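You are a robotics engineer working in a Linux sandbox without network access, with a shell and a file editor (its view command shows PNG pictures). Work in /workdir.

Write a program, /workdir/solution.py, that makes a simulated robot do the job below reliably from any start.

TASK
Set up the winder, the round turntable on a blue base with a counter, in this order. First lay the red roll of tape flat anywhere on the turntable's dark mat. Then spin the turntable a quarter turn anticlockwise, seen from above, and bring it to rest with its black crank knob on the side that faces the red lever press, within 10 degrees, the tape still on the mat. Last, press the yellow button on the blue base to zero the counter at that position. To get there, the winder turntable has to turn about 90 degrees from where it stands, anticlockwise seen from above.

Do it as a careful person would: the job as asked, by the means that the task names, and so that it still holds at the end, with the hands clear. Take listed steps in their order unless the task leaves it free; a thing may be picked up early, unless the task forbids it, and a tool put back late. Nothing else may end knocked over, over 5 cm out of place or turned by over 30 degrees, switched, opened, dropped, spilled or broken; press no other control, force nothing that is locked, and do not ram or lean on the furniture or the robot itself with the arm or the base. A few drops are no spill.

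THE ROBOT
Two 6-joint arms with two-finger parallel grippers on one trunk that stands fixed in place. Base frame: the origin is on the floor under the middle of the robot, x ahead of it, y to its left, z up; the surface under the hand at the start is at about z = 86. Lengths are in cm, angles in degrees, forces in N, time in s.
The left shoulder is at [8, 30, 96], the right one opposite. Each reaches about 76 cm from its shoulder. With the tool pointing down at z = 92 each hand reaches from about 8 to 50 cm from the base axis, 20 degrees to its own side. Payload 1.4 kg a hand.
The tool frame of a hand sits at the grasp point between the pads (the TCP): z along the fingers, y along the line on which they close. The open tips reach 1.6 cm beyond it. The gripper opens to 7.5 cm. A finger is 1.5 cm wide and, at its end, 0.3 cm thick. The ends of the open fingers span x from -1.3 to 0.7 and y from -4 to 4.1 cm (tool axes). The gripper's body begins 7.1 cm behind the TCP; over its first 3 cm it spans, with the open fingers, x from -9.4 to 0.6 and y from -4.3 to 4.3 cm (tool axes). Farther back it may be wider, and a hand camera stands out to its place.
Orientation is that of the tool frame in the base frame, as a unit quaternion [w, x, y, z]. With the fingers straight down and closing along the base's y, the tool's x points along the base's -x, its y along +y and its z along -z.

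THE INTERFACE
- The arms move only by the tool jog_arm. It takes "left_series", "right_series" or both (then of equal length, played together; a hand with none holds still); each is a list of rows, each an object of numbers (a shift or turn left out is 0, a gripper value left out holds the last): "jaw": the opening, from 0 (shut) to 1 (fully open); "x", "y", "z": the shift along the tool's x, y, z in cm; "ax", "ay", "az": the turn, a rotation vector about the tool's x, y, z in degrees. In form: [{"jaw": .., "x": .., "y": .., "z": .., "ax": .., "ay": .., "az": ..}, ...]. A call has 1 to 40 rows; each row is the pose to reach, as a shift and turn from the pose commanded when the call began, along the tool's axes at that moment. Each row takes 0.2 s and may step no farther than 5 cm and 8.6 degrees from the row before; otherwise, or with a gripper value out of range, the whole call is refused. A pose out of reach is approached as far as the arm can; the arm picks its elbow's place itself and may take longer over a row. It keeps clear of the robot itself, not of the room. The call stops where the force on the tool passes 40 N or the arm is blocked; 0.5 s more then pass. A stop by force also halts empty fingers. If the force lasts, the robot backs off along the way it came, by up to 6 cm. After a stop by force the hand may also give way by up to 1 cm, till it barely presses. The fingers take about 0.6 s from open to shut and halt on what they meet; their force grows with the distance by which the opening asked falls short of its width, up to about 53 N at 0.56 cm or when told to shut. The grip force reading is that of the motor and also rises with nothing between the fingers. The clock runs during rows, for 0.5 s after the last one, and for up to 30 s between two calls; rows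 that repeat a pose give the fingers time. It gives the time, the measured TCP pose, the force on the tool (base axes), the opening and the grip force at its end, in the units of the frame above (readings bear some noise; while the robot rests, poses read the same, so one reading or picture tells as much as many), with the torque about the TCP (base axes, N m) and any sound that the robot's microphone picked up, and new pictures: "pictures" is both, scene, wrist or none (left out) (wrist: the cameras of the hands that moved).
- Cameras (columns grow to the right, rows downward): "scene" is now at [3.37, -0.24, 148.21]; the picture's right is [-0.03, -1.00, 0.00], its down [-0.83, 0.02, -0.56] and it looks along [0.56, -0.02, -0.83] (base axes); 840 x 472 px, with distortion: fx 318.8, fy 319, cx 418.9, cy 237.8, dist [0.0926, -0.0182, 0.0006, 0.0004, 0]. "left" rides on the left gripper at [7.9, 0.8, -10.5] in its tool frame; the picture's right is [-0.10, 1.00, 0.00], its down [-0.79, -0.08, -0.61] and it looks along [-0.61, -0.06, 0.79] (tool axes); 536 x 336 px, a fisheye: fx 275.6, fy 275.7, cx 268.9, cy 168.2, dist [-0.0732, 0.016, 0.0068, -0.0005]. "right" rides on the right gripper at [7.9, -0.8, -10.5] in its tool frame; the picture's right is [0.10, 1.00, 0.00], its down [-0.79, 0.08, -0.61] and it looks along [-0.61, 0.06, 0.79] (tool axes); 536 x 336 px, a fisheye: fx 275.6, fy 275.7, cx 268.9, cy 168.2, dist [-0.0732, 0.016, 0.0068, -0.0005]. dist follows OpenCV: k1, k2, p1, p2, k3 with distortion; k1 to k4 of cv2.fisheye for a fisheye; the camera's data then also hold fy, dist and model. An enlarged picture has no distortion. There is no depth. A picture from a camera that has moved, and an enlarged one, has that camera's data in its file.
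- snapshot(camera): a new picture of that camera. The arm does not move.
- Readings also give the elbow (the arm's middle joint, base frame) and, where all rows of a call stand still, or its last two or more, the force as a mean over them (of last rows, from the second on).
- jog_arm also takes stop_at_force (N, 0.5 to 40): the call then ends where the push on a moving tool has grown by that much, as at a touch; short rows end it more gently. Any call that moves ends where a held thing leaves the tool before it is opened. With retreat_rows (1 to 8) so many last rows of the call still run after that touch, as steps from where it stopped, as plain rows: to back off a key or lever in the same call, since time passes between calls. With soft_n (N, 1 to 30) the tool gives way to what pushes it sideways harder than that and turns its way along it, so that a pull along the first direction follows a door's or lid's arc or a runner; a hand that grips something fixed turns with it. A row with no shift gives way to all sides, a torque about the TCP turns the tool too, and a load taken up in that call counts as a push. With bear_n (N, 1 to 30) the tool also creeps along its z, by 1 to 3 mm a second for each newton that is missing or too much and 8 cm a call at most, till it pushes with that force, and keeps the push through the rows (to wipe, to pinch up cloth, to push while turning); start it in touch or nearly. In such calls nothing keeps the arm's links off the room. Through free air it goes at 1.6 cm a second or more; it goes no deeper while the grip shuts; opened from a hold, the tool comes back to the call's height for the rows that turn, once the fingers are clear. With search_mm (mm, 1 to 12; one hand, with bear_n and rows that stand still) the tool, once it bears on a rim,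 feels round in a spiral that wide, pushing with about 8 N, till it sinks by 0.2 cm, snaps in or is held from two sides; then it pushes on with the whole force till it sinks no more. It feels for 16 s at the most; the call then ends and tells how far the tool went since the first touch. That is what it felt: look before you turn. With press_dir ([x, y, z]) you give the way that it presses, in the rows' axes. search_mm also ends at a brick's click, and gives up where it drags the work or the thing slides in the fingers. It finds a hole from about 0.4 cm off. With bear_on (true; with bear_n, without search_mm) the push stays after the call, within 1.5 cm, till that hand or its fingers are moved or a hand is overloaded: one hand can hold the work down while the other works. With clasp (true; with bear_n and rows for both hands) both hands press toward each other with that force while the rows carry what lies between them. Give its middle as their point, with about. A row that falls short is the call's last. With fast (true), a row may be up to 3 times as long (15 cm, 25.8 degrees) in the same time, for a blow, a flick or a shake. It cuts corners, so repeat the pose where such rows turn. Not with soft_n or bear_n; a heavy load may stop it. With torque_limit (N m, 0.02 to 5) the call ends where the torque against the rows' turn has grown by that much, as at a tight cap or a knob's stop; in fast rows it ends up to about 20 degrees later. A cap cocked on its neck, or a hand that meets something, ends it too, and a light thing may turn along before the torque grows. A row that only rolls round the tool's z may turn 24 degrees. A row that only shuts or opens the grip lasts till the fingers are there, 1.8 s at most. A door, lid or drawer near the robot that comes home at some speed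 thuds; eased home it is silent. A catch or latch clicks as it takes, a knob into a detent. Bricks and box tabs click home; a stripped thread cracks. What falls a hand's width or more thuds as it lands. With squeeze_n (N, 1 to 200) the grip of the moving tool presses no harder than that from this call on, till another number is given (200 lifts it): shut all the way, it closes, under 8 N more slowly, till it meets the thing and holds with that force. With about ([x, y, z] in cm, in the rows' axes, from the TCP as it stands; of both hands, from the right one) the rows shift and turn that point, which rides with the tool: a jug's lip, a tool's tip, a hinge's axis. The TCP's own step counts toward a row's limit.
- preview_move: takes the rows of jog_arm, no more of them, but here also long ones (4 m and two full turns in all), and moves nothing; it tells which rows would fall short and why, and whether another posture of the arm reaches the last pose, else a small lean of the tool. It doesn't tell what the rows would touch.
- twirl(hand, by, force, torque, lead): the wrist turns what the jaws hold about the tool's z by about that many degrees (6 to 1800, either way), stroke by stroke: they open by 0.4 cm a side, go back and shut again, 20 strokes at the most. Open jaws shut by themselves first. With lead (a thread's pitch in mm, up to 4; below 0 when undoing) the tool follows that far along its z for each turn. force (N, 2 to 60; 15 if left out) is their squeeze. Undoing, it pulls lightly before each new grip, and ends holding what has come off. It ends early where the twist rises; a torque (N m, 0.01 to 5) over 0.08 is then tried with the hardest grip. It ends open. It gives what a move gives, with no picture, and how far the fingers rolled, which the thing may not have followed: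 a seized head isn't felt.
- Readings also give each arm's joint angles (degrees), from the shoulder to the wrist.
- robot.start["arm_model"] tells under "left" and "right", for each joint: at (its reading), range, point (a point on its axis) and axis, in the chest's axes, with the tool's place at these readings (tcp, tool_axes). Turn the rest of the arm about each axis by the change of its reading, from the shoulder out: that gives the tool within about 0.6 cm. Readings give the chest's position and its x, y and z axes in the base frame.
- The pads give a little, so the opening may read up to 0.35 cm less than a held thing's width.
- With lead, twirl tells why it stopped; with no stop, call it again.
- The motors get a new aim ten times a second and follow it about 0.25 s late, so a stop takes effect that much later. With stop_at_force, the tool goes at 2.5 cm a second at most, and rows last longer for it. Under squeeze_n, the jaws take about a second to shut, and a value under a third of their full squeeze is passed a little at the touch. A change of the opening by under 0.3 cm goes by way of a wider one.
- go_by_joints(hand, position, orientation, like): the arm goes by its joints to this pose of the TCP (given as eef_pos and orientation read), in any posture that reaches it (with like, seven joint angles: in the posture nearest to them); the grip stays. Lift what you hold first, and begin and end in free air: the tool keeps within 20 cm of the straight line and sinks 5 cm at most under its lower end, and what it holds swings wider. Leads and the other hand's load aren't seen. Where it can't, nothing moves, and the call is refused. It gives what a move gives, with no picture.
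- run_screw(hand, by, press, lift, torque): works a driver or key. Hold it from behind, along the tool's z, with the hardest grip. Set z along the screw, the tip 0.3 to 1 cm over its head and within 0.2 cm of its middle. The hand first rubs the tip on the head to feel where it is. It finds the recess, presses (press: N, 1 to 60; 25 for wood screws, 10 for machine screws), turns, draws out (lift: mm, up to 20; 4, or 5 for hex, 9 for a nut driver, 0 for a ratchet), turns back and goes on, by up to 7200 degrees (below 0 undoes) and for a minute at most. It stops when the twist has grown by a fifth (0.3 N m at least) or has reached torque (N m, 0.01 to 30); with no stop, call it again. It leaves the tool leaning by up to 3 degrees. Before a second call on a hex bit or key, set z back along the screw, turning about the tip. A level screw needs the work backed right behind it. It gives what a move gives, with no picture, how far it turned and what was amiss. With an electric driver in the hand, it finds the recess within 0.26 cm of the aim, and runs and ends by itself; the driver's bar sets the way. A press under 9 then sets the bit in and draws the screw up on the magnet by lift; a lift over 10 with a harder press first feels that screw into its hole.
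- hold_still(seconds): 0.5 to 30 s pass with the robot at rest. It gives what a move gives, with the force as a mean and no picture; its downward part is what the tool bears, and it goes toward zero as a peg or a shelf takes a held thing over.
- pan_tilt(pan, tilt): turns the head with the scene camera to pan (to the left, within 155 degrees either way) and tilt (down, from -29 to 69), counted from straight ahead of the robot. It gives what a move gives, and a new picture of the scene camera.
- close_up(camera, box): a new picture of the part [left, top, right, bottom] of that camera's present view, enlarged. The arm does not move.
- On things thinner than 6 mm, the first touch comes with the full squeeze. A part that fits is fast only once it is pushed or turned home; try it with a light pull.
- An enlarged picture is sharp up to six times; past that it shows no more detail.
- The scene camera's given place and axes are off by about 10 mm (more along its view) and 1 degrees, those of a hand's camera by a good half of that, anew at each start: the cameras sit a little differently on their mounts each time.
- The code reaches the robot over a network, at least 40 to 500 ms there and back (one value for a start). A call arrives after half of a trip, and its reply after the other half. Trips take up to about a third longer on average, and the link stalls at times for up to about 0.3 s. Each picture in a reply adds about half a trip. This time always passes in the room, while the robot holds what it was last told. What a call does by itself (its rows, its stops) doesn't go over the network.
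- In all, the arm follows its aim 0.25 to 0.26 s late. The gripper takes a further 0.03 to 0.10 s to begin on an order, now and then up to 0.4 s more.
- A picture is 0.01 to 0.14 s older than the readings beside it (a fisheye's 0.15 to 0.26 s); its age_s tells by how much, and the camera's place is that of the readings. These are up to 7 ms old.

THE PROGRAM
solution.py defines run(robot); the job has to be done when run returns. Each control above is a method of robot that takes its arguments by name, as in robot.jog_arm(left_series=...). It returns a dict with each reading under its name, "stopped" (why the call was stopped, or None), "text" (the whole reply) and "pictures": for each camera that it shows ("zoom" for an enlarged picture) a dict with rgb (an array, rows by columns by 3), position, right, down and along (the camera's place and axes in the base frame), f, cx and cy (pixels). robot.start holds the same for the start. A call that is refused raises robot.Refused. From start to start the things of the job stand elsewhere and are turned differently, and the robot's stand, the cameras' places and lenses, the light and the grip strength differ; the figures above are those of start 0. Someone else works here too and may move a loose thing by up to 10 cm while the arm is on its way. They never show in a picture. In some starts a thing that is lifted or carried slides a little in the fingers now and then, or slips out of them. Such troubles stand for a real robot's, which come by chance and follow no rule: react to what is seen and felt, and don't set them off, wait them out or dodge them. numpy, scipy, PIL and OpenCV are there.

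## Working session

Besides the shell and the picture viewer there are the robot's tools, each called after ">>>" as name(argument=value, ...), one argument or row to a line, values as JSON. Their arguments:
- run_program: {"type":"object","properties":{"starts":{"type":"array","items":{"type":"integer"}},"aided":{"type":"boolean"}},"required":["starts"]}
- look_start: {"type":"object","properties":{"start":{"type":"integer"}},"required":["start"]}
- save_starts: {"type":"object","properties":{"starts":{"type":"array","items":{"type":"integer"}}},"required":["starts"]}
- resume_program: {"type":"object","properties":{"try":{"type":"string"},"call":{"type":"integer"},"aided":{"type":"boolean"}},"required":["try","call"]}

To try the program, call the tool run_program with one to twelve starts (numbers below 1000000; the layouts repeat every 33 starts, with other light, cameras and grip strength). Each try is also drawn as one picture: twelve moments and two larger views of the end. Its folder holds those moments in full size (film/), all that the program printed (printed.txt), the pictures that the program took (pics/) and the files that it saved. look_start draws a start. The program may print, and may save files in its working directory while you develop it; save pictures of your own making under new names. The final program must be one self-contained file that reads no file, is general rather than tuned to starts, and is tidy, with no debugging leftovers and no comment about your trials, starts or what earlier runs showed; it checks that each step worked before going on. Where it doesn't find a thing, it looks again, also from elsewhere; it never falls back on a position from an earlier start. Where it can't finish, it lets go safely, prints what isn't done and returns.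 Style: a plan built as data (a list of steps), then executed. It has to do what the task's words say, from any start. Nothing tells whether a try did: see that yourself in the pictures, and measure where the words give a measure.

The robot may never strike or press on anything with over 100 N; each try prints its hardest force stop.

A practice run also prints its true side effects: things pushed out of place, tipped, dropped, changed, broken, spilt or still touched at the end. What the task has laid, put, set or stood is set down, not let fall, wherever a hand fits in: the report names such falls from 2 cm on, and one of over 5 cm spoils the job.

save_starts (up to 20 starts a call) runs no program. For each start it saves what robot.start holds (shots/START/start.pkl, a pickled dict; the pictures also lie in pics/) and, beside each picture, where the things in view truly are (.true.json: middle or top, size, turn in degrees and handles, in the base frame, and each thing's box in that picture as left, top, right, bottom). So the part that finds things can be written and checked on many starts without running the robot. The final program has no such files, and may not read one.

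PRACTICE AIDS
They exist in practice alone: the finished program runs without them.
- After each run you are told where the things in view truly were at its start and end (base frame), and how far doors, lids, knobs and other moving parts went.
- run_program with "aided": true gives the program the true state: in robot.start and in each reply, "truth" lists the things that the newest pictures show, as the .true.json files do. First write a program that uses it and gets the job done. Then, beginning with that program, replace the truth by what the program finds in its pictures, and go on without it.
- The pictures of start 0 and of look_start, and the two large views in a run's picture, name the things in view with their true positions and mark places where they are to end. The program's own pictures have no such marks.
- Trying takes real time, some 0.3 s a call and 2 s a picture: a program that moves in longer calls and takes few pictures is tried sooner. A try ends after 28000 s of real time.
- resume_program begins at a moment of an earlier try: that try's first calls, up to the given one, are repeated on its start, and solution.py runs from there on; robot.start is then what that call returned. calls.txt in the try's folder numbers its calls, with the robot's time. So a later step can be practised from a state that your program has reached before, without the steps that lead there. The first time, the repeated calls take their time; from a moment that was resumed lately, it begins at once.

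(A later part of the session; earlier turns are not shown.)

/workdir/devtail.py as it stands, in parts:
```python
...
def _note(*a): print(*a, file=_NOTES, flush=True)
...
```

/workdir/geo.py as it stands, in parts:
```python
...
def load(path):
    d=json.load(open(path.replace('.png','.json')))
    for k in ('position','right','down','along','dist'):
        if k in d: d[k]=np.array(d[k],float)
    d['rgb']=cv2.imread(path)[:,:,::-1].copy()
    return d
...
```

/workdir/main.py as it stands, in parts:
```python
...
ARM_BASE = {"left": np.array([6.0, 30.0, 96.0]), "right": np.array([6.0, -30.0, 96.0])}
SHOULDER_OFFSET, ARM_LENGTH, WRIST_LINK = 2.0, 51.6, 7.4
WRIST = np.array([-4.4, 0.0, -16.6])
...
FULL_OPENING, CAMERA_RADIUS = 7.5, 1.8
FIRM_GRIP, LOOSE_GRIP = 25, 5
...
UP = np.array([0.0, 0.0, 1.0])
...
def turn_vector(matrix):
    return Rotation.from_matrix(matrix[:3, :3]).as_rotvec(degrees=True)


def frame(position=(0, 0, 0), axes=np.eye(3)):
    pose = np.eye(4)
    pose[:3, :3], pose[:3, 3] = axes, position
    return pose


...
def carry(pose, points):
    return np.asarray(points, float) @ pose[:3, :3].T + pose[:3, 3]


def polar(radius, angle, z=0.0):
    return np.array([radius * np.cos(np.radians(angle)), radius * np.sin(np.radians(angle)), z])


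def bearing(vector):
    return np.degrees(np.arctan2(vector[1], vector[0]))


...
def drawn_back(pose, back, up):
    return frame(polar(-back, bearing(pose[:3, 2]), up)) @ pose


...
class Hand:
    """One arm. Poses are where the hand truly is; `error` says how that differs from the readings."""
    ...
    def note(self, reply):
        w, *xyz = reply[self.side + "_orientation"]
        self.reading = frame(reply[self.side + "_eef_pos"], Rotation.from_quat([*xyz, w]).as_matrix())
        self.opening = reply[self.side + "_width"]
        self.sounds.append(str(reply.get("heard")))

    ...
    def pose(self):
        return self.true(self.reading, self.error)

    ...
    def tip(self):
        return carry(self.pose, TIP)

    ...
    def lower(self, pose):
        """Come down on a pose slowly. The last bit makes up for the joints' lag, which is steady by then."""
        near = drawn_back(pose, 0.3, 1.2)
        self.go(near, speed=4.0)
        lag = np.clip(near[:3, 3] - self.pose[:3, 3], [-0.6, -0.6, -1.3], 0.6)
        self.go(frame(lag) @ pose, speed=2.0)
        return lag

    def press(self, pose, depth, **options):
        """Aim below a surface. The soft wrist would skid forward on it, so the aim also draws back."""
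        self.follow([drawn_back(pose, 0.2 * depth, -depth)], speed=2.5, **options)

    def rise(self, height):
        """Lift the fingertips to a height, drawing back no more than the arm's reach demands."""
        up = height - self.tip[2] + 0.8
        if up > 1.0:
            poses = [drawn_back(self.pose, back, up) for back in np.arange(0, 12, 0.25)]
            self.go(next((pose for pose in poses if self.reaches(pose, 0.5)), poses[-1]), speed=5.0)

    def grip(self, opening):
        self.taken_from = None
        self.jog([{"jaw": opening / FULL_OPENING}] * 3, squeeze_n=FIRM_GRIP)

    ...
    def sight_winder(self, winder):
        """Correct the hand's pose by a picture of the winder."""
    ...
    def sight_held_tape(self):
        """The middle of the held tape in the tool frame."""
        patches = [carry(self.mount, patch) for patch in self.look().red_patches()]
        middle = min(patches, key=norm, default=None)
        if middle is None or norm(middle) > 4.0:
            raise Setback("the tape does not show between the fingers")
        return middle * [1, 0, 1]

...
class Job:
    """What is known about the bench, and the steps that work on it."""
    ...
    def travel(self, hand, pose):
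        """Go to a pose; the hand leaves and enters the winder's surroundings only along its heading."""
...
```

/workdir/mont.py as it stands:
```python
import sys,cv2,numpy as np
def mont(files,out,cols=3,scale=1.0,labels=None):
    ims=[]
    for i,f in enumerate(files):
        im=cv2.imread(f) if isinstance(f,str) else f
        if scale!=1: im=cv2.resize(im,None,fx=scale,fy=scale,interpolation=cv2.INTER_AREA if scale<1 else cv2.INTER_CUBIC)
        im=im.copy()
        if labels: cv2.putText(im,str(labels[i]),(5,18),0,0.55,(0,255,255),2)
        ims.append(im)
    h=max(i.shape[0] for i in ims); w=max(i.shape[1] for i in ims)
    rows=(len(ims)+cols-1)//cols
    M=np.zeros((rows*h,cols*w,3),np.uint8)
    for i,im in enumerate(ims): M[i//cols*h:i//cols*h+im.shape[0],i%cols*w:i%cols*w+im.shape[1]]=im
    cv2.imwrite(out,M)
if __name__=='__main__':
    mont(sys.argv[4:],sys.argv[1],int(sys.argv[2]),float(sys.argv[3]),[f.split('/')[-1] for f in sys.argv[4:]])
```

```bash
cd /workdir && cat main.py devtail.py > solution.py; cat > t14.py <<'EOF'
import pickle,sys,numpy as np,types
from main import *
np.set_printoptions(precision=2,suppress=True,linewidth=190)
for run,true_piv in (('013_start25',(82,-17,91.3)),('013_start5',(77,-17,91.3))):
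    start,side,mount,winder,data=pickle.load(open(f'runs/{run}/exp.pkl','rb'))
    h=Hand(types.SimpleNamespace(start=start),side); h.mount=mount
    off=np.array(true_piv)-winder[:3,3]
    print(run,'head off',off,'mount',mount[:3,3],h.stated_mount[:3,3],turn_vector(inv(h.stated_mount)@mount))
    first=None
    for tag,r,p,tape,err in data:
        h.note(r); h.error=err.copy(); q=np.array(r[side+'_joint angles'])[[0,1,3,4,5,6]]
        if tag!='held':
            h.robot.snapshot=lambda camera,p=p:p
            try: h.sight_winder(winder); print(tag,q,'err',h.error,'tcp true-read',h.pose[:3,3]+off-h.reading[:3,3],'F',r[side+'_contact_force'])
            except Setback as e: print(tag,e)
        elif tape:
            c=np.array(tape[0]['centre']); 
            held=carry(inv(h.pose),c-off)
            if first is None: first=held
            hs=h.sight_held_tape if 0 else None
            h.robot.snapshot=lambda camera,p=p:p
            seen=h.sight_held_tape()
            print(tag,q,'tape',c,'tilt',tape[0].get('tilt'),'lean %.1f'%np.degrees(np.arccos(-h.pose[2,2])),'seen',seen,'true-est',c-off-carry(h.pose,seen),'true-read',c-carry(h.reading,seen))
EOF
python3 t14.py
```

```text
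013_start25 head off [ 2.27 -0.18  0.  ] mount [  7.81  -0.33 -10.22] [  7.93  -0.71 -10.42] [-0.25  0.06 -0.34]
face [10.  18.7 84.4 31.3 90.2  0.3] err [-4.45  0.06  0.74 -0.56 -5.74 -2.96] tcp true-read [-0.77  0.1   1.69] F [-4.6, -1.2, -2.6]
view [ 9.  17.5 86.5 35.6 89.6  1.5] err [-4.46  0.22  0.78 -1.05 -5.76 -3.23] tcp true-read [-0.7   0.34  1.6 ] F [3.6, 1.7, 0.8]
view [  8.8   0.  112.   22.2  89.4   1.7] err [-4.54  0.25  0.71 -1.05 -5.9  -3.23] tcp true-read [-0.83  0.36  1.7 ] F [2.4, 0.8, 1.1]
held [ 6.2 29.5 83.3 28.7 90.1  2.2] tape [ 57.3 -24.   94. ] tilt 1 lean 44.2 seen [0.24 0.   1.31] true-est [0.14 0.22 0.13] true-read [-0.39  0.18  1.71]
held [ 28.8  -4.  122.5  21.8  86.9  -1.2] tape [ 37.7 -10.5  95.3] tilt 0 lean 45.6 seen [-0.05 -0.    1.53] true-est [ 0.05 -0.07  0.13] true-read [-0.75  0.62  1.79]
held [30.2 16.3 99.4 24.  87.9 -0.2] tape [45.7 -5.1 95.5] tilt 1 lean 46.0 seen [0.11 0.   1.35] true-est [ 0.2  -0.01  0.07] true-read [-0.6   0.67  1.72]
held [31.1 39.7 64.2 35.9 88.5  0.4] tape [54.   0.5 95.6] tilt 1 lean 46.0 seen [0.08 0.   1.35] true-est [ 0.25 -0.11 -0.04] true-read [-0.56  0.57  1.62]
held [ 30.1   8.7 126.2 -15.5  86.9   0.9] tape [45.2 -4.8 94.9] tilt 21 lean 66.4 seen [0.12 0.   1.52] true-est [-0.3  -0.03  0.17] true-read [-1.43  0.42  2.34]
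held [ 30.7  27.  100.9  -9.9  87.3   1.1] tape [53.5  0.4 95.6] tilt 22 lean 67.8 seen [0.14 0.   1.46] true-est [-0.11 -0.12  0.15] true-read [-1.27  0.31  2.35]
held [31.1 41.5 76.9 -0.5 87.5  1.3] tape [59.3  4.1 95.6] tilt 22 lean 67.9 seen [0.08 0.   1.54] true-est [-0.17 -0.34 -0.06] true-read [-1.35  0.1   2.15]
held [31.3 55.6 51.7 10.8 87.7  1.4] tape [63.5  6.7 95.5] tilt 22 lean 67.8 seen [0.14 0.   1.5 ] true-est [-0.11 -0.47 -0.08] true-read [-1.27 -0.03  2.12]
held [31.2 43.6 75.6  0.4 87.6  1.3] tape [59.5  4.2 94. ] tilt 20 lean 66.2 seen [0.08 0.   1.49] true-est [-0.06 -0.38 -0.05] true-read [-1.2   0.08  2.11]
held [30.5 17.2 99.  23.9 88.1  0.4] tape [45.7 -4.6 95.1] tilt 0 lean 45.7 seen [ 0.01 -0.    1.4 ] true-est [ 0.    0.16 -0.  ] true-read [-0.79  0.84  1.65]
013_start5 head off [ 1.   -0.54  0.  ] mount [  8.29  -0.49 -10.65] [  7.86  -0.75 -10.37] [ 0.13 -0.   -0.43]
face [10.8 10.4 94.8 29.3 90.4  0.3] err [ 0.59 -0.55 -0.99 -1.26  5.48  0.76] tcp true-read [ 0.08 -0.93 -1.76] F [-3.9, -0.2, -0.5]
view [ 12.3  -2.8 106.9  25.2  92.3   0.4] err [ 0.46 -0.6  -1.07 -1.37  5.51  0.66] tcp true-read [ 0.02 -0.96 -1.97] F [3.8, -0.4, 2.1]
view [11.6 21.7 76.  34.1 91.9 -0.2] err [ 0.49 -0.36 -0.88 -1.45  5.63  0.47] tcp true-read [-0.03 -0.73 -1.74] F [-4.7, -1.0, -1.8]
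view [11.8 27.6 71.8 36.4 91.8 -0.2] err [ 0.54 -0.48 -0.85 -1.33  5.63  0.51] tcp true-read [-0.03 -0.89 -1.61] F [-5.8, -1.6, -2.2]
view [11.8 30.2 52.6 55.  91.9 -0.1] err [ 0.4  -0.52 -0.83 -1.38  5.57  0.47] tcp true-read [-0.17 -0.92 -1.53] F [-6.3, -1.3, -3.8]
view [ 12.7 -21.5 127.8  17.1  92.8   0.1] err [ 0.56 -0.67 -1.31 -1.55  5.36  0.56] tcp true-read [ 0.25 -0.97 -2.33] F [3.1, 0.1, 2.0]
held [46.8 51.  43.6 33.2 92.2 -0.1] tape [51.3 14.4 95.4] tilt 0 lean 46.7 seen [0.11 0.   1.13] true-est [ 0.35 -0.22 -0.18] true-read [ 0.61 -2.03 -2.21]
held [ 36.8 -15.6 129.9  14.5  92.7   0.5] tape [ 35.9 -10.3  95.4] tilt 0 lean 45.7 seen [0.01 0.   1.55] true-est [-0.23 -0.04  0.19] true-read [-0.11 -1.6  -1.85]
held [ 36.    5.6 110.8  12.3  92.   -0.1] tape [43.9 -5.1 95.5] tilt 0 lean 45.8 seen [0.03 0.   1.43] true-est [-0.05 -0.1   0.23] true-read [ 0.08 -1.66 -1.81]
held [35.6 27.5 81.9 19.  91.6 -0.4] tape [52.4  0.6 95.7] tilt 0 lean 46.1 seen [0.18 0.   1.3 ] true-est [ 0.2  -0.07  0.17] true-read [ 0.33 -1.63 -1.85]
held [35.6 40.  61.8 26.5 91.5 -0.5] tape [56.4  3.4 95.9] tilt 0 lean 46.2 seen [0.15 0.   1.26] true-est [ 0.18 -0.11  0.12] true-read [ 0.32 -1.68 -1.91]
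held [35.5 55.5 33.9 38.9 91.4 -0.6] tape [59.3  5.4 95.8] tilt 0 lean 46.2 seen [0.14 0.   1.28] true-est [-0.28 -0.41 -0.09] true-read [-0.14 -1.98 -2.12]
held [35.6 41.6 60.7 27.6 91.5 -0.5] tape [56.3  3.5 94.7] tilt 2 lean 44.7 seen [0.13 0.   1.28] true-est [ 0.1  -0.08 -0.01] true-read [ 0.21 -1.66 -2.  ]
held [ 36.7  -1.3 135.9 -26.4  93.3  -0.4] tape [43.8 -4.8 94.5] tilt 20 lean 66.3 seen [0.07 0.   1.51] true-est [-0.12  0.02 -0.11] true-read [ 0.37 -1.29 -2.59]
held [ 36.   17.8 113.3 -24.6  92.1  -0.6] tape [52.   0.7 95.3] tilt 22 lean 68.0 seen [0.07 0.   1.51] true-est [ 0.01 -0.07 -0.09] true-read [ 0.53 -1.36 -2.6 ]
held [ 35.7  31.4  92.5 -17.4  91.8  -0.7] tape [57.8  4.6 95.6] tilt 22 lean 68.0 seen [ 0.11 -0.    1.5 ] true-est [ 0.06 -0.09 -0.05] true-read [ 0.58 -1.38 -2.56]
held [ 35.7  42.5  74.4 -10.5  91.7  -0.8] tape [62.   7.4 95.4] tilt 22 lean 68.1 seen [0.07 0.   1.51] true-est [ 0.16 -0.16 -0.16] true-read [ 0.69 -1.45 -2.67]
held [35.5 50.5 60.3 -4.5 91.6 -0.8] tape [64.4  9.1 95.4] tilt 22 lean 68.2 seen [0.02 0.   1.68] true-est [-0.09 -0.24 -0.2 ] true-read [ 0.44 -1.53 -2.73]
held [35.5 55.8 50.1  0.3 91.6 -0.8] tape [65.8 10.  95.6] tilt 22 lean 68.3 seen [0.08 0.   1.51] true-est [ 0.09 -0.18 -0.21] true-read [ 0.62 -1.47 -2.73]
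held [35.6 52.9 58.  -2.2 91.6 -0.8] tape [64.5  9.1 93.5] tilt 20 lean 65.8 seen [0.1  0.   1.41] true-est [ 0.14 -0.13 -0.31] true-read [ 0.62 -1.46 -2.78]
held [35.6 51.8 51.5  4.7 91.6 -0.8] tape [64.5  9.2 97.4] tilt 20 lean 66.5 seen [0.08 0.   1.46] true-est [ 0.07 -0.15 -0.38] true-read [ 0.56 -1.47 -2.86]
held [35.6 52.2 58.3 -2.6 91.6 -0.8] tape [64.5  9.2 94.2] tilt 20 lean 66.6 seen [-0.02  0.    1.64] true-est [-0.09 -0.25 -0.32] true-read [ 0.41 -1.56 -2.82]
held [ 35.9  33.3  91.5 -16.5  91.9  -0.7] tape [57.8  4.8 93.9] tilt 20 lean 66.2 seen [0.09 0.   1.39] true-est [ 0.09 -0.01 -0.28] true-read [ 0.58 -1.33 -2.75]
held [ 36.3   6.8 110.   12.1  92.    0. ] tape [44.  -4.6 95.2] tilt 1 lean 45.7 seen [0.08 0.   1.4 ] true-est [-0.15 -0.05  0.16] true-read [-0.03 -1.62 -1.87]
```

```bash
cd /workdir && grep -h "" /dev/null; python3 - <<'EOF'
import pickle
for run,cs in (('012_start25',(107,122,109)),('012_start4',(71,)),('012_start2',(47,)),('012_start0',(47,))):
    log=pickle.load(open(f'runs/{run}/log.pkl','rb'))
    for c in cs: print(run,c,log[c][2]['right_joint angles'],log[c][2]['right_torque'])
m=log[0][2]['arm_model']['right']; print(m['range'])
EOF
cat > exp2.py <<'EOF'


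def _watch(hand, tag):
    rb = hand.robot
    p = rb.snapshot(camera=hand.side)
    t = [t for t in p.get('truth', []) if t['name'] == 'insulating tape']
    _note('WATCH', tag, t and (t[0]['centre'], t[0].get('tilt')), 'est tcp', hand.pose[:3, 3], 'lean %.1f' % np.degrees(np.arccos(-hand.pose[2, 2])),
          'cam', carry(hand.pose @ hand.mount, [0, 0, 0]))
def _set_down(self, hand, pose):
    self.travel(hand, drawn_back(pose, 1.5, 3.5)); _watch(hand, 'hover')
    hand.lower(pose); _watch(hand, 'lower')
    hand.press(pose, 1.0, squeeze_n=LOOSE_GRIP); _watch(hand, 'press')
    hand.grip(FULL_OPENING); _watch(hand, 'open')
    hand.rise(hand.tip[2] + 3.0); _watch(hand, 'rise')
    raise SystemExit
Job.set_down = _set_down
_run0 = _run
def _run(rb):
    try: _run0(rb)
    except SystemExit: pass
EOF
cat main.py devtail.py exp2.py > solution.py
```

```text
012_start25 107 [9.0, 54.5, 0.0, 38.2, 50.9, 90.4, 2.4] [0.0, 0.1, -0.03]
012_start25 122 [8.9, 53.9, 0.0, 39.6, 49.9, 90.5, 2.5] [-0.01, 0.11, -0.07]
012_start25 109 [8.9, 58.7, 0.0, 36.9, 49.7, 90.3, 2.4] [-0.04, 0.05, -0.02]
012_start4 71 [12.9, 53.5, 0.0, 40.7, 46.2, 89.0, 0.0] [-0.01, 0.04, -0.01]
012_start2 47 [13.5, 52.2, 0.0, 40.9, 46.8, 90.0, -0.1] [0.01, -0.03, -0.04]
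012_start0 47 [10.1, 37.9, 0.0, 67.0, 39.5, 90.9, -1.5] [-0.05, -0.02, -0.04]
[[-148.0, 173.0], [-88.0, 118.0], [0.0, 0.0], [2.0, 175.0], [-88.0, 88.0], [2.0, 178.0], [-118.0, 118.0]]
```

>>> run_program(
  starts=[25,0,4],
  aided=true,
)

```text
start 25: the program ran to its end; ended at 54 s after 33 calls; force stops 0; side effects: none; picture: runs/014_start25/film.png
truly, at the start (base frame, cm): insulating tape middle [57.5, -24.0, 86.9], turned -130.0 degrees; winder mat top [82.0, -17.0, 91.3], turned -90.0 degrees; winder turntable middle [81.8, -17.0, 91.0], turned to 0.0 degrees (shut 0.0, open 360.0); counter reset button middle [65.9, -20.5, 89.7], slid to -0.0 (shut 0.0, open 0.3); black cut heat-shrink sleeve middle [61.7, 40.5, 86.4]; red cut heat-shrink sleeve middle [64.0, 38.5, 86.4]; blue cut heat-shrink sleeve middle [66.3, 36.5, 86.4]; test splice middle [62.7, -46.7, 86.8], turned -94.0 degrees; red cut wire middle [62.3, 10.5, 86.2]; black cut wire middle [63.2, 9.8, 86.2]; yellow cut wire middle [64.1, 9.1, 86.2]; cut length of spiral wrap middle [67.9, 10.5, 86.3]; press ram middle [71.5, -47.0, 101.5], slid to -0.0 (shut 0.0, open 3.8); test splice middle [62.7, -61.7, 86.8], turned -89.0 degrees; spiral wrap tail middle [59.5, 69.8, 88.3]
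truly, at the end (base frame, cm): insulating tape middle [75.0, -23.1, 92.3], turned -108.0 degrees; winder mat top [82.0, -17.0, 91.3], turned -89.0 degrees; winder turntable middle [81.8, -17.0, 91.0], turned to 0.7 degrees (shut 0.0, open 360.0); counter reset button middle [65.9, -20.5, 89.7], slid to -0.0 (shut 0.0, open 0.3); press ram middle [71.5, -47.0, 101.5], slid to -0.0 (shut 0.0, open 3.8); test splice middle [62.7, -46.7, 86.8], turned -94.0 degrees; blue tubing reel middle [79.5, 8.0, 87.4], turned -90.0 degrees; masking tape middle [105.5, -19.5, 87.2], turned -90.0 degrees; press lever middle [71.8, -50.6, 114.0], turned to -0.0 degrees (shut 0.0, open 70.0); black tubing reel middle [102.5, -39.0, 87.8], turned -104.0 degrees; yellow cut wire middle [64.1, 9.1, 86.2]; cut length of spiral wrap middle [67.9, 10.5, 86.3]; black cut wire middle [63.2, 9.8, 86.2]; red cut wire middle [62.3, 10.5, 86.2]; black cut heat-shrink sleeve middle [61.7, 40.5, 86.4]; red cut heat-shrink sleeve middle [64.0, 38.5, 86.4]
truly, parts that move: winder turntable turns from 0 (shut) to 360 (open) degrees: 0 at the start, 0 to 0.7 on the way, 0.7 at the end; counter reset button slides from 0 (shut) to 3 (open) mm: -0 at the start, -0 to -0 on the way, -0 at the end; press ram slides from 0 (shut) to 38 (open) mm: -0 at the start, -0 to -0 on the way, -0 at the end; press lever turns from 0 (shut) to 70 (open) degrees: -0 at the start, -0 to -0 on the way, -0 at the end

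start 0: the program ran to its end; ended at 50 s after 33 calls; force stops 0; side effects: none; picture: runs/014_start0/film.png
truly, at the start (base frame, cm): insulating tape middle [48.4, 14.9, 86.9], turned -145.0 degrees; winder mat top [77.0, -17.0, 91.3], turned -90.0 degrees; winder turntable middle [76.8, -17.0, 91.0], turned to 0.0 degrees (shut 0.0, open 360.0); counter reset button middle [60.9, -20.5, 89.7], slid to -0.0 (shut 0.0, open 0.3); test splice middle [57.7, -31.9, 86.8], turned -94.0 degrees; red cut heat-shrink sleeve middle [59.0, 38.5, 86.4]; blue cut heat-shrink sleeve middle [61.3, 36.5, 86.4]; test splice middle [57.7, -46.9, 86.8], turned -89.0 degrees; red cut wire middle [57.3, 10.5, 86.2]; black cut wire middle [58.2, 9.8, 86.2]; yellow cut wire middle [59.1, 9.1, 86.2]; cut length of spiral wrap middle [62.9, 10.5, 86.3]; press ram middle [66.5, -47.0, 101.5], slid to -0.0 (shut 0.0, open 3.8); blue tubing reel middle [74.5, 8.0, 87.4], turned -90.0 degrees; press lever middle [66.8, -50.6, 114.0], turned to -0.0 degrees (shut 0.0, open 70.0); spiral wrap tail middle [54.5, 69.8, 88.3]
truly, at the end (base frame, cm): insulating tape middle [72.6, -23.5, 92.3], turned -180.0 degrees; winder mat top [77.0, -17.0, 91.3], turned -91.0 degrees; winder turntable middle [76.8, -17.0, 91.0], turned to -0.6 degrees (shut 0.0, open 360.0); counter reset button middle [60.9, -20.5, 89.7], slid to -0.0 (shut 0.0, open 0.3); test splice middle [57.7, -31.9, 86.8], turned -94.0 degrees; press ram middle [66.5, -47.0, 101.5], slid to -0.0 (shut 0.0, open 3.8); test splice middle [57.7, -46.9, 86.8], turned -89.0 degrees; masking tape middle [100.5, -19.5, 87.2], turned -90.0 degrees; black tubing reel middle [97.5, -39.0, 87.8], turned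 -104.0 degrees; press lever middle [66.8, -50.6, 114.0], turned to -0.0 degrees (shut 0.0, open 70.0); blue tubing reel middle [74.5, 8.0, 87.4], turned -90.0 degrees; black cut heat-shrink sleeve middle [56.7, 40.5, 86.4]; yellow cut wire middle [59.1, 9.1, 86.2]; cut length of spiral wrap middle [62.9, 10.5, 86.3]; black cut wire middle [58.2, 9.8, 86.2]; red cut heat-shrink sleeve middle [59.0, 38.5, 86.4]
truly, parts that move: winder turntable turns from 0 (shut) to 360 (open) degrees: 0 at the start, -0.6 to 0.1 on the way, -0.6 at the end; counter reset button slides from 0 (shut) to 3 (open) mm: -0 at the start, -0 to -0 on the way, -0 at the end; press ram slides from 0 (shut) to 38 (open) mm: -0 at the start, -0 to -0 on the way, -0 at the end; press lever turns from 0 (shut) to 70 (open) degrees: -0 at the start, -0 to -0 on the way, -0 at the end

start 4: the program ran to its end; ended at 50 s after 33 calls; force stops 0; side effects: none; picture: runs/014_start4/film.png
truly, at the start (base frame, cm): insulating tape middle [47.0, -3.1, 86.9], turned 66.0 degrees; winder mat top [82.0, -12.0, 91.3], turned -90.0 degrees; winder turntable middle [81.8, -12.0, 91.0], turned to 0.0 degrees (shut 0.0, open 360.0); counter reset button middle [65.9, -15.5, 89.7], slid to -0.0 (shut 0.0, open 0.3); test splice middle [62.7, -34.3, 86.8], turned -94.0 degrees; black cut heat-shrink sleeve middle [61.7, 45.5, 86.4]; red cut wire middle [62.3, 15.5, 86.2]; red cut heat-shrink sleeve middle [64.0, 43.5, 86.4]; black cut wire middle [63.2, 14.8, 86.2]; blue cut heat-shrink sleeve middle [66.3, 41.5, 86.4]; yellow cut wire middle [64.1, 14.1, 86.2]; test splice middle [62.7, -49.3, 86.8], turned -89.0 degrees; cut length of spiral wrap middle [67.9, 15.5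, 86.3]; press ram middle [71.5, -42.0, 101.5], slid to -0.0 (shut 0.0, open 3.8); blue tubing reel middle [79.5, 13.0, 87.4], turned -90.0 degrees; press lever middle [71.8, -45.6, 114.0], turned to -0.0 degrees (shut 0.0, open 70.0)
truly, at the end (base frame, cm): insulating tape middle [75.6, -17.7, 92.3], turned 55.0 degrees; winder mat top [82.0, -12.0, 91.3], turned -90.0 degrees; winder turntable middle [81.8, -12.0, 91.0], turned to 0.5 degrees (shut 0.0, open 360.0); counter reset button middle [65.9, -15.5, 89.7], slid to -0.0 (shut 0.0, open 0.3); test splice middle [62.7, -34.3, 86.8], turned -94.0 degrees; press ram middle [71.5, -42.0, 101.5], slid to -0.0 (shut 0.0, open 3.8); blue tubing reel middle [79.5, 13.0, 87.4], turned -90.0 degrees; press lever middle [71.8, -45.6, 114.0], turned to -0.0 degrees (shut 0.0, open 70.0); masking tape middle [105.5, -14.5, 87.2], turned -90.0 degrees; black tubing reel middle [102.5, -34.0, 87.8], turned -104.0 degrees; yellow cut wire middle [64.1, 14.1, 86.2]; cut length of spiral wrap middle [67.9, 15.5, 86.3]; black cut wire middle [63.2, 14.8, 86.2]; red cut wire middle [62.3, 15.5, 86.2]; black cut heat-shrink sleeve middle [61.7, 45.5, 86.4]; red cut heat-shrink sleeve middle [64.0, 43.5, 86.4]
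truly, parts that move: winder turntable turns from 0 (shut) to 360 (open) degrees: 0 at the start, 0 to 0.5 on the way, 0.5 at the end; counter reset button slides from 0 (shut) to 3 (open) mm: -0 at the start, -0 to -0 on the way, -0 at the end; press ram slides from 0 (shut) to 38 (open) mm: -0 at the start, -0 to -0 on the way, -0 at the end; press lever turns from 0 (shut) to 70 (open) degrees: -0 at the start, -0 to -0 on the way, -0 at the end
```

```bash
cd /workdir && cat main.py devtail.py > solution.py; for s in 25 0 4; do echo == $s; grep -E "^(inspect|WATCH|spot_on|sight_held)|jog|#2[3-9].* r |#3.* r " runs/014_start$s/notes.txt | tail -15 | cut -c1-170; done; ls runs/014_start25/film; python3 - <<'EOF'
import pickle,numpy as np
from mont import mont
ims=[];lab=[]
for run in ('014_start25','014_start0'):
    log=pickle.load(open(f'runs/{run}/log.pkl','rb'))
    snaps=[(i,r) for i,(n,k,r) in enumerate(log) if n=='snapshot'][-5:-1]
    for i,r in snaps: ims.append(np.ascontiguousarray(list(r['pictures'].values())[0]['rgb'][::-1,::-1,::-1])); lab.append(f'{run}:{i}')
mont(ims,'v/a.png',2,1.0,lab)
EOF
```

```text
== 25
sight_held_tape [0.28 0.   1.29] (0.0s)
spot_on_mat [ 72.73 -23.32  92.99] head 15.9 lean 68.0 spot [-5.95 -6.21  0.95] gap 1.3 (0.7s)
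sight_held_tape [ 0.11 -0.    1.25] (0.0s)
spot_on_mat [ 72.76 -22.36  92.78] head 26.9 lean 70.0 spot [-5.95 -5.04  0.95] gap 1.1 (0.5s)
  #23 41.9 r 10 [74.67, -23.66, 93.83] F [8.0, 0.2, 0.9] w 5.98 el 38.8 
WATCH hover ([74.6, -23.8, 96.8], 25) est tcp [ 71.19 -23.22  95.92] lean 69.0 cam [ 60.33 -29.1   92.28]
  #25 44.4 r 7 [75.9, -23.13, 92.33] F [3.1, -0.6, 1.7] w 5.98 el 31.9 
  #26 46.8 r 8 [76.42, -22.96, 91.93] F [-4.9, -0.7, 3.1] w 5.98 el 32.5 
WATCH lower ([75.0, -23.1, 93.3], 25) est tcp [ 72.88 -22.53  94.06] lean 71.2 cam [ 62.17 -28.37  89.97]
  #28 48.6 r 4 [76.22, -23.08, 91.17] F [-9.4, -0.2, -0.1] w 5.98 el 37.6 
WATCH press ([74.9, -23.1, 92.6], 8) est tcp [ 72.68 -22.65  93.3 ] lean 71.3 cam [ 61.98 -28.49  89.18]
  #30 50.4 r 3 [76.13, -22.99, 90.98] F [-14.1, -0.4, -0.1] w 7.49 el 38.3 
WATCH open ([75.0, -23.1, 92.3], 0) est tcp [ 72.59 -22.56  93.11] lean 71.2 cam [ 61.89 -28.42  89.02]
  #32 53.3 r 9 [75.8, -23.2, 93.48] F [7.5, 0.8, -0.9] w 7.49 el 31.9 
WATCH rise ([75.0, -23.1, 92.3], 0) est tcp [ 72.29 -22.77  95.59] lean 70.2 cam [ 61.49 -28.59  91.71]
== 0
sight_held_tape [0.13 0.   1.35] (0.0s)
spot_on_mat [ 71.32 -23.79  93.08] head 15.6 lean 58.0 spot [-3.82 -6.1   0.95] gap 1.4 (0.2s)
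sight_held_tape [0.19 0.   1.4 ] (0.0s)
spot_on_mat [ 71.3  -23.79  93.15] head 15.6 lean 58.0 spot [-3.82 -6.1   0.95] gap 1.4 (0.3s)
  #23 40.3 r 9 [71.48, -24.11, 94.84] F [10.6, 0.2, 3.1] w 5.98 el 37.3 
WATCH hover ([72.2, -23.9, 98.1], 14) est tcp [ 69.75 -24.32  96.47] lean 57.4 cam [ 57.89 -28.72  95.28]
  #25 42.4 r 7 [72.39, -23.79, 92.92] F [-0.8, -0.5, 0.7] w 5.98 el 34.4 
  #26 44.3 r 7 [73.24, -23.58, 92.21] F [-4.1, -0.8, 0.4] w 5.98 el 31.3 
WATCH lower ([72.4, -23.5, 92.8], 11) est tcp [ 71.5  -23.79  93.86] lean 58.4 cam [ 59.66 -28.21  92.45]
  #28 46.0 r 5 [73.55, -23.66, 92.04] F [-9.3, -0.5, -0.7] w 5.98 el 40.0 
WATCH press ([72.7, -23.5, 92.3], 0) est tcp [ 71.76 -23.88  93.73] lean 61.1 cam [ 60.   -28.26  91.75]
  #30 47.4 r 3 [73.03, -23.68, 91.31] F [-7.0, -0.9, -0.9] w 7.5 el 39.9 
WATCH open ([72.6, -23.5, 92.3], 0) est tcp [ 71.27 -23.9   92.97] lean 59.2 cam [ 59.46 -28.29  91.39]
  #32 49.6 r 8 [72.61, -23.84, 94.64] F [1.9, 0.5, 0.4] w 7.5 el 31.5 
WATCH rise ([72.6, -23.5, 92.3], 0) est tcp [ 70.86 -24.06  96.29] lean 58.7 cam [ 59.02 -28.43  94.82]
== 4
sight_held_tape [0.47 0.   1.28] (0.0s)
spot_on_mat [ 75.29 -17.25  93.13] head 20.6 lean 70.0 spot [-6.22 -5.94  0.95] gap 1.4 (0.7s)
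sight_held_tape [0.53 0.   1.44] (0.0s)
spot_on_mat [ 75.75 -16.75  93.24] head 20.9 lean 70.0 spot [-5.64 -5.39  0.95] gap 1.1 (0.4s)
  #23 39.2 r 8 [74.97, -18.56, 94.13] F [11.1, 0.6, 3.0] w 6.09 el 38.4 
WATCH hover ([75.3, -18.3, 98.5], 26) est tcp [ 74.29 -17.54  96.23] lean 68.9 cam [ 62.73 -23.35  92.71]
  #25 41.3 r 7 [75.99, -18.17, 93.1] F [4.5, 0.2, 2.5] w 6.09 el 33.5 
  #26 43.7 r 9 [76.67, -17.84, 92.21] F [-3.4, -1.4, 2.7] w 6.09 el 31.6 
WATCH lower ([75.3, -17.7, 93.4], 24) est tcp [ 75.94 -16.83  94.35] lean 71.1 cam [ 64.52 -22.6   90.35]
  #28 45.1 r 4 [76.59, -17.91, 92.01] F [-12.0, -2.0, 0.0] w 6.12 el 37.2 
WATCH press ([75.4, -17.7, 93.3], 22) est tcp [ 75.84 -16.9   94.17] lean 72.1 cam [ 64.48 -22.65  89.94]
  #30 46.6 r 3 [76.56, -17.9, 92.0] F [-11.0, -2.3, 1.1] w 7.51 el 37.6 
WATCH open ([75.6, -17.7, 92.3], 0) est tcp [ 75.81 -16.9   94.16] lean 72.2 cam [ 64.45 -22.62  89.93]
  #32 49.3 r 10 [76.1, -18.03, 94.53] F [1.5, -0.4, -1.3] w 7.51 el 32.3 
WATCH rise ([75.6, -17.7, 92.3], 0) est tcp [ 75.38 -17.02  96.67] lean 71.0 cam [ 63.93 -22.76  92.69]
00_0s.png
01_6s.png
02_12s.png
03_13s.png
04_20s.png
05_27s.png
06_27s.png
07_35s.png
08_42s.png
09_47s.png
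10_53s.png
11_54s.png
```

View /workdir/v/a.png

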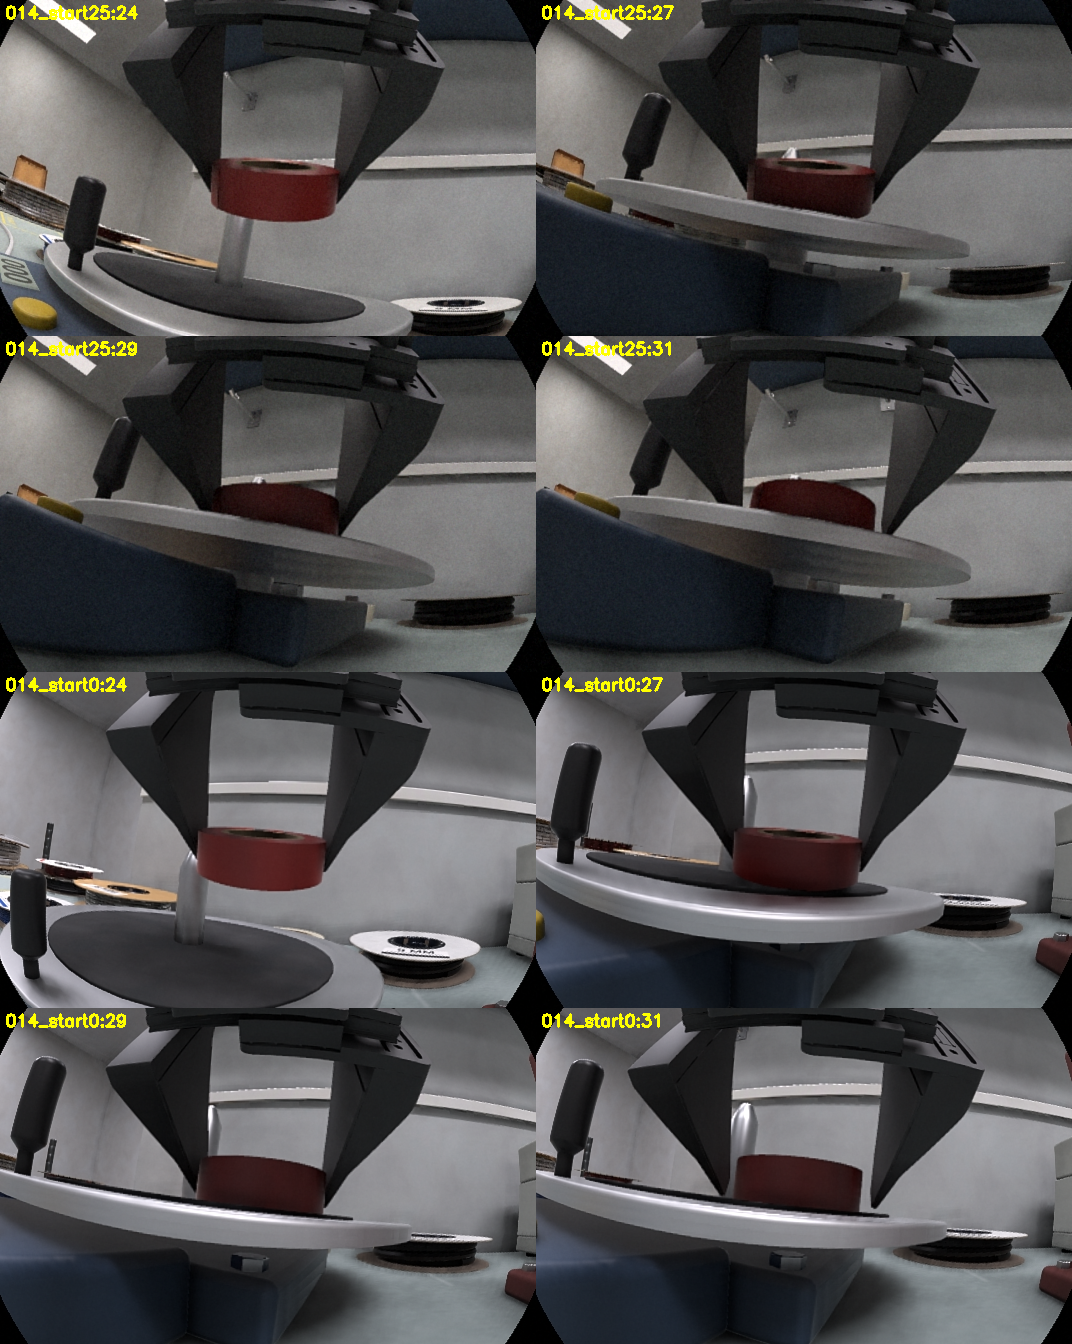

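```bash
cd /workdir && cat > exp3.py <<'EOF'
import numpy as np
from scipy.spatial.transform import Rotation
np.set_printoptions(precision=2, suppress=True, linewidth=170)
def run(robot):
    def rec(tag):
        r = robot.hold_still(seconds=0.5)
        p = robot.snapshot(camera='right')
        t = [t for t in p.get('truth', []) if t['name'] == 'insulating tape'][0]
        w, *xyz = r['right_orientation']; R = Rotation.from_quat([*xyz, w]).as_matrix()
        lean = np.degrees(np.arccos(-R[2, 2]))
        print(tag, np.array(r['right_joint angles'])[[1, 3, 4]], 'true-read', np.array(t['centre']) - r['right_eef_pos'] - R @ [0.5, 0, 1.4], 'tilt-lean %.0f' % (t['tilt'] - lean + 46), 'F', r['right_contact_force'])
        return R
    def mv(d, n):
        v = R.T @ np.array(d, float)
        robot.jog_arm(right_series=[dict(zip('xyz', map(float, v * min(1, (i + 1) / n)))) for i in range(n + 1)])
    R = rec('0')
    rec('1'); robot.hold_still(seconds=3); rec('2')
    for d in ([0, 0, -1], [0, 0, 1], [-1, 0, 0], [-1, 0, 0], [-2, 0, 0], [-4, 0, 0], [4, 0, 0], [2, 0, 0], [1, 0, 0], [1, 0, 0], [0, 0, 1], [0, 0, -1], [0, 0, -1]):
        mv(d, 4); rec(str(d))
EOF
cp exp3.py solution.py
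```

```text
(no output)
```

>>> resume_program(
  try="014_start4",
  call=23,
  aided=true,
)

```text
start 4: the program ran to its end; ended at 82 s after 46 calls; force stops 0; side effects: tape is still touched; tape doesn't lie flat; picture: runs/015_start4/film.png
truly, at the start (base frame, cm): insulating tape middle [47.0, -3.1, 86.9], turned 66.0 degrees; winder mat top [82.0, -12.0, 91.3], turned -90.0 degrees; winder turntable middle [81.8, -12.0, 91.0], turned to 0.0 degrees (shut 0.0, open 360.0); counter reset button middle [65.9, -15.5, 89.7], slid to -0.0 (shut 0.0, open 0.3); test splice middle [62.7, -34.3, 86.8], turned -94.0 degrees; black cut heat-shrink sleeve middle [61.7, 45.5, 86.4]; red cut wire middle [62.3, 15.5, 86.2]; red cut heat-shrink sleeve middle [64.0, 43.5, 86.4]; black cut wire middle [63.2, 14.8, 86.2]; blue cut heat-shrink sleeve middle [66.3, 41.5, 86.4]; yellow cut wire middle [64.1, 14.1, 86.2]; test splice middle [62.7, -49.3, 86.8], turned -89.0 degrees; cut length of spiral wrap middle [67.9, 15.5, 86.3]; press ram middle [71.5, -42.0, 101.5], slid to -0.0 (shut 0.0, open 3.8); blue tubing reel middle [79.5, 13.0, 87.4], turned -90.0 degrees; press lever middle [71.8, -45.6, 114.0], turned to -0.0 degrees (shut 0.0, open 70.0)
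truly, at the end (base frame, cm): insulating tape middle [74.1, -17.7, 95.6], turned 56.0 degrees; winder mat top [82.0, -12.0, 91.3], turned -90.0 degrees; winder turntable middle [81.8, -12.0, 91.0], turned to 0.0 degrees (shut 0.0, open 360.0); counter reset button middle [65.9, -15.5, 89.7], slid to -0.0 (shut 0.0, open 0.3); test splice middle [62.7, -34.3, 86.8], turned -94.0 degrees; press ram middle [71.5, -42.0, 101.5], slid to -0.0 (shut 0.0, open 3.8); blue tubing reel middle [79.5, 13.0, 87.4], turned -90.0 degrees; press lever middle [71.8, -45.6, 114.0], turned to -0.0 degrees (shut 0.0, open 70.0); masking tape middle [105.5, -14.5, 87.2], turned -90.0 degrees; black tubing reel middle [102.5, -34.0, 87.8], turned -104.0 degrees; yellow cut wire middle [64.1, 14.1, 86.2]; cut length of spiral wrap middle [67.9, 15.5, 86.3]; black cut wire middle [63.2, 14.8, 86.2]; red cut wire middle [62.3, 15.5, 86.2]; black cut heat-shrink sleeve middle [61.7, 45.5, 86.4]; red cut heat-shrink sleeve middle [64.0, 43.5, 86.4]
truly, parts that move: winder turntable turns from 0 (shut) to 360 (open) degrees: 0 at the start, 0 to 0 on the way, 0 at the end; counter reset button slides from 0 (shut) to 3 (open) mm: -0 at the start, -0 to -0 on the way, -0 at the end; press ram slides from 0 (shut) to 38 (open) mm: -0 at the start, -0 to -0 on the way, -0 at the end; press lever turns from 0 (shut) to 70 (open) degrees: -0 at the start, -0 to -0 on the way, -0 at the end
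0 [63.2 38.9 15.3] true-read [-1.79 -0.21  2.09] tilt-lean 5 F [9.8, 0.0, 0.8]
1 [63.2 38.9 15.3] true-read [-1.79 -0.22  2.09] tilt-lean 5 F [8.9, 0.0, 1.4]
2 [63.2 39.  15.3] true-read [-1.76 -0.25  2.13] tilt-lean 5 F [8.1, 0.7, 1.5]
[0, 0, -1] [62.5 42.1 12.3] true-read [-1.68 -0.19  2.2 ] tilt-lean 4 F [1.9, -0.5, -0.8]
[0, 0, 1] [62.8 41.2 13.6] true-read [-1.75 -0.19  2.1 ] tilt-lean 5 F [-1.0, -1.2, -2.1]
[-1, 0, 0] [59.4 47.5 10.9] true-read [-1.51 -0.17  2.22] tilt-lean 4 F [8.5, 0.4, -0.8]
[-1, 0, 0] [55.7 54.4  7.6] true-read [-1.47 -0.17  2.22] tilt-lean 4 F [7.3, -0.7, -0.9]
[-2, 0, 0] [49.8 65.   2.8] true-read [-1.44 -0.24  2.3 ] tilt-lean 4 F [6.4, 0.3, -0.1]
[-4, 0, 0] [40.1 82.1 -4.7] true-read [-1.42 -0.18  2.31] tilt-lean 5 F [5.7, 0.1, -1.3]
[4, 0, 0] [47.9 66.6  1.8] true-read [-1.58 -0.    2.33] tilt-lean 5 F [-7.7, -0.6, -2.0]
[2, 0, 0] [53.9 55.3  7. ] true-read [-1.61  0.16  2.24] tilt-lean 5 F [-4.6, 0.0, 0.0]
[1, 0, 0] [57.4 48.8  9.9] true-read [-1.73  0.17  2.28] tilt-lean 5 F [-7.4, -0.5, -1.3]
[1, 0, 0] [61.7 40.4 14.1] true-read [-1.95  0.11  2.2 ] tilt-lean 4 F [-5.3, 0.1, -0.6]
[0, 0, 1] [62.6 37.7 16.5] true-read [-2.08  0.03  2.09] tilt-lean 4 F [-5.9, 0.6, -1.5]
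[0, 0, -1] [61.9 39.2 15. ] true-read [-1.89  0.06  2.21] tilt-lean 4 F [-0.4, -0.4, 0.5]
[0, 0, -1] [61.6 41.8 12.6] true-read [-1.79  0.07  2.27] tilt-lean 4 F [-1.6, 0.1, 1.1]
```

```bash
cd /workdir && cat main.py devtail.py > solution.py; cat t9.py; cat > t15.py <<'EOF'
import pickle,glob,types
from main import *
D=[]
for f in glob.glob('runs/012*/log.pkl'):
    log=pickle.load(open(f,'rb'))
    for n,k,r in log:
        if n=='jog_arm':
            side='left' if 'left_series' in k else 'right'
            w,*xyz=r[side+'_orientation']; reading=frame(r[side+'_eef_pos'],Rotation.from_quat([*xyz,w]).as_matrix())
            wrist = carry(reading, WRIST) - ARM_BASE[side]
            outward = polar(1, bearing(wrist))
            link = outward * (reading[:3, 2] @ outward) + UP * reading[2, 2]
            D.append((r[side+'_joint angles'][3],norm(wrist - WRIST_LINK * link / norm(link) - SHOULDER_OFFSET * outward)))
D=np.array(D)
for lo in (25,30,35,40,45,50,60,80,100,120):
    m=(D[:,0]>=lo)&(D[:,0]<lo+5)
    if m.any(): print(lo,m.sum(),'el %.1f span %.2f  L %.2f +- %.2f'%(D[m,0].mean(),D[m,1].mean(),(D[m,1]/np.cos(np.radians(D[m,0]/2))).mean(),(D[m,1]/np.cos(np.radians(D[m,0]/2))).std()))
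EOF
python3 t15.py
```

```text
import pickle,cv2,numpy as np,sys
import main as M
from mont import mont
class R:
    def __init__(s,z): s.z=z
    def close_up(s,**k): return s.z
ims=[]
for run in sys.argv[1:]:
    log=pickle.load(open(f'runs/{run}/log.pkl','rb'))
    for i,(n,k,r) in enumerate(log):
        if n=='close_up':
            H=M.Head(R(r)); v=M.View(log[i-1][2]['pictures']['scene'])
            W,knob,z=H.measure_winder(v)
            seen=H.seen(z,W)@M.frame(axes=M.turn(knob*M.UP))
            pts,e,nr,f=z.edges(seen,M.KNOB,2); _,px,_=z.outline(seen,M.KNOB)
            im=np.ascontiguousarray(r['pictures']['zoom']['rgb'][:,:,::-1]); c=px.mean(0).astype(int)
            S=4; crop=cv2.resize(im[c[1]-55:c[1]+55,c[0]-40:c[0]+40],None,fx=S,fy=S,interpolation=cv2.INTER_CUBIC)
            crop=np.clip(crop*1.8,0,255).astype(np.uint8)
            for p,ok in zip(px,f): cv2.circle(crop,tuple(((p-c+[40,55]+.5)*S).astype(int)),1,(0,255,0) if ok else (0,0,255),-1)
            ims.append(crop)
mont(ims[:8],'v/a.png',4,1)
25 7 el 29.0 span 51.18  L 52.87 +- 0.06
30 23 el 32.3 span 50.97  L 53.07 +- 0.10
35 33 el 37.8 span 50.50  L 53.39 +- 0.08
40 32 el 41.7 span 50.11  L 53.63 +- 0.08
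45 15 el 47.2 span 49.45  L 53.97 +- 0.10
50 15 el 53.0 span 48.63  L 54.36 +- 0.11
60 13 el 62.4 span 47.04  L 55.01 +- 0.07
80 17 el 82.0 span 42.74  L 56.62 +- 0.10
100 5 el 103.6 span 36.59  L 59.15 +- 0.16
120 2 el 122.1 span 30.23  L 62.45 +- 0.05
```

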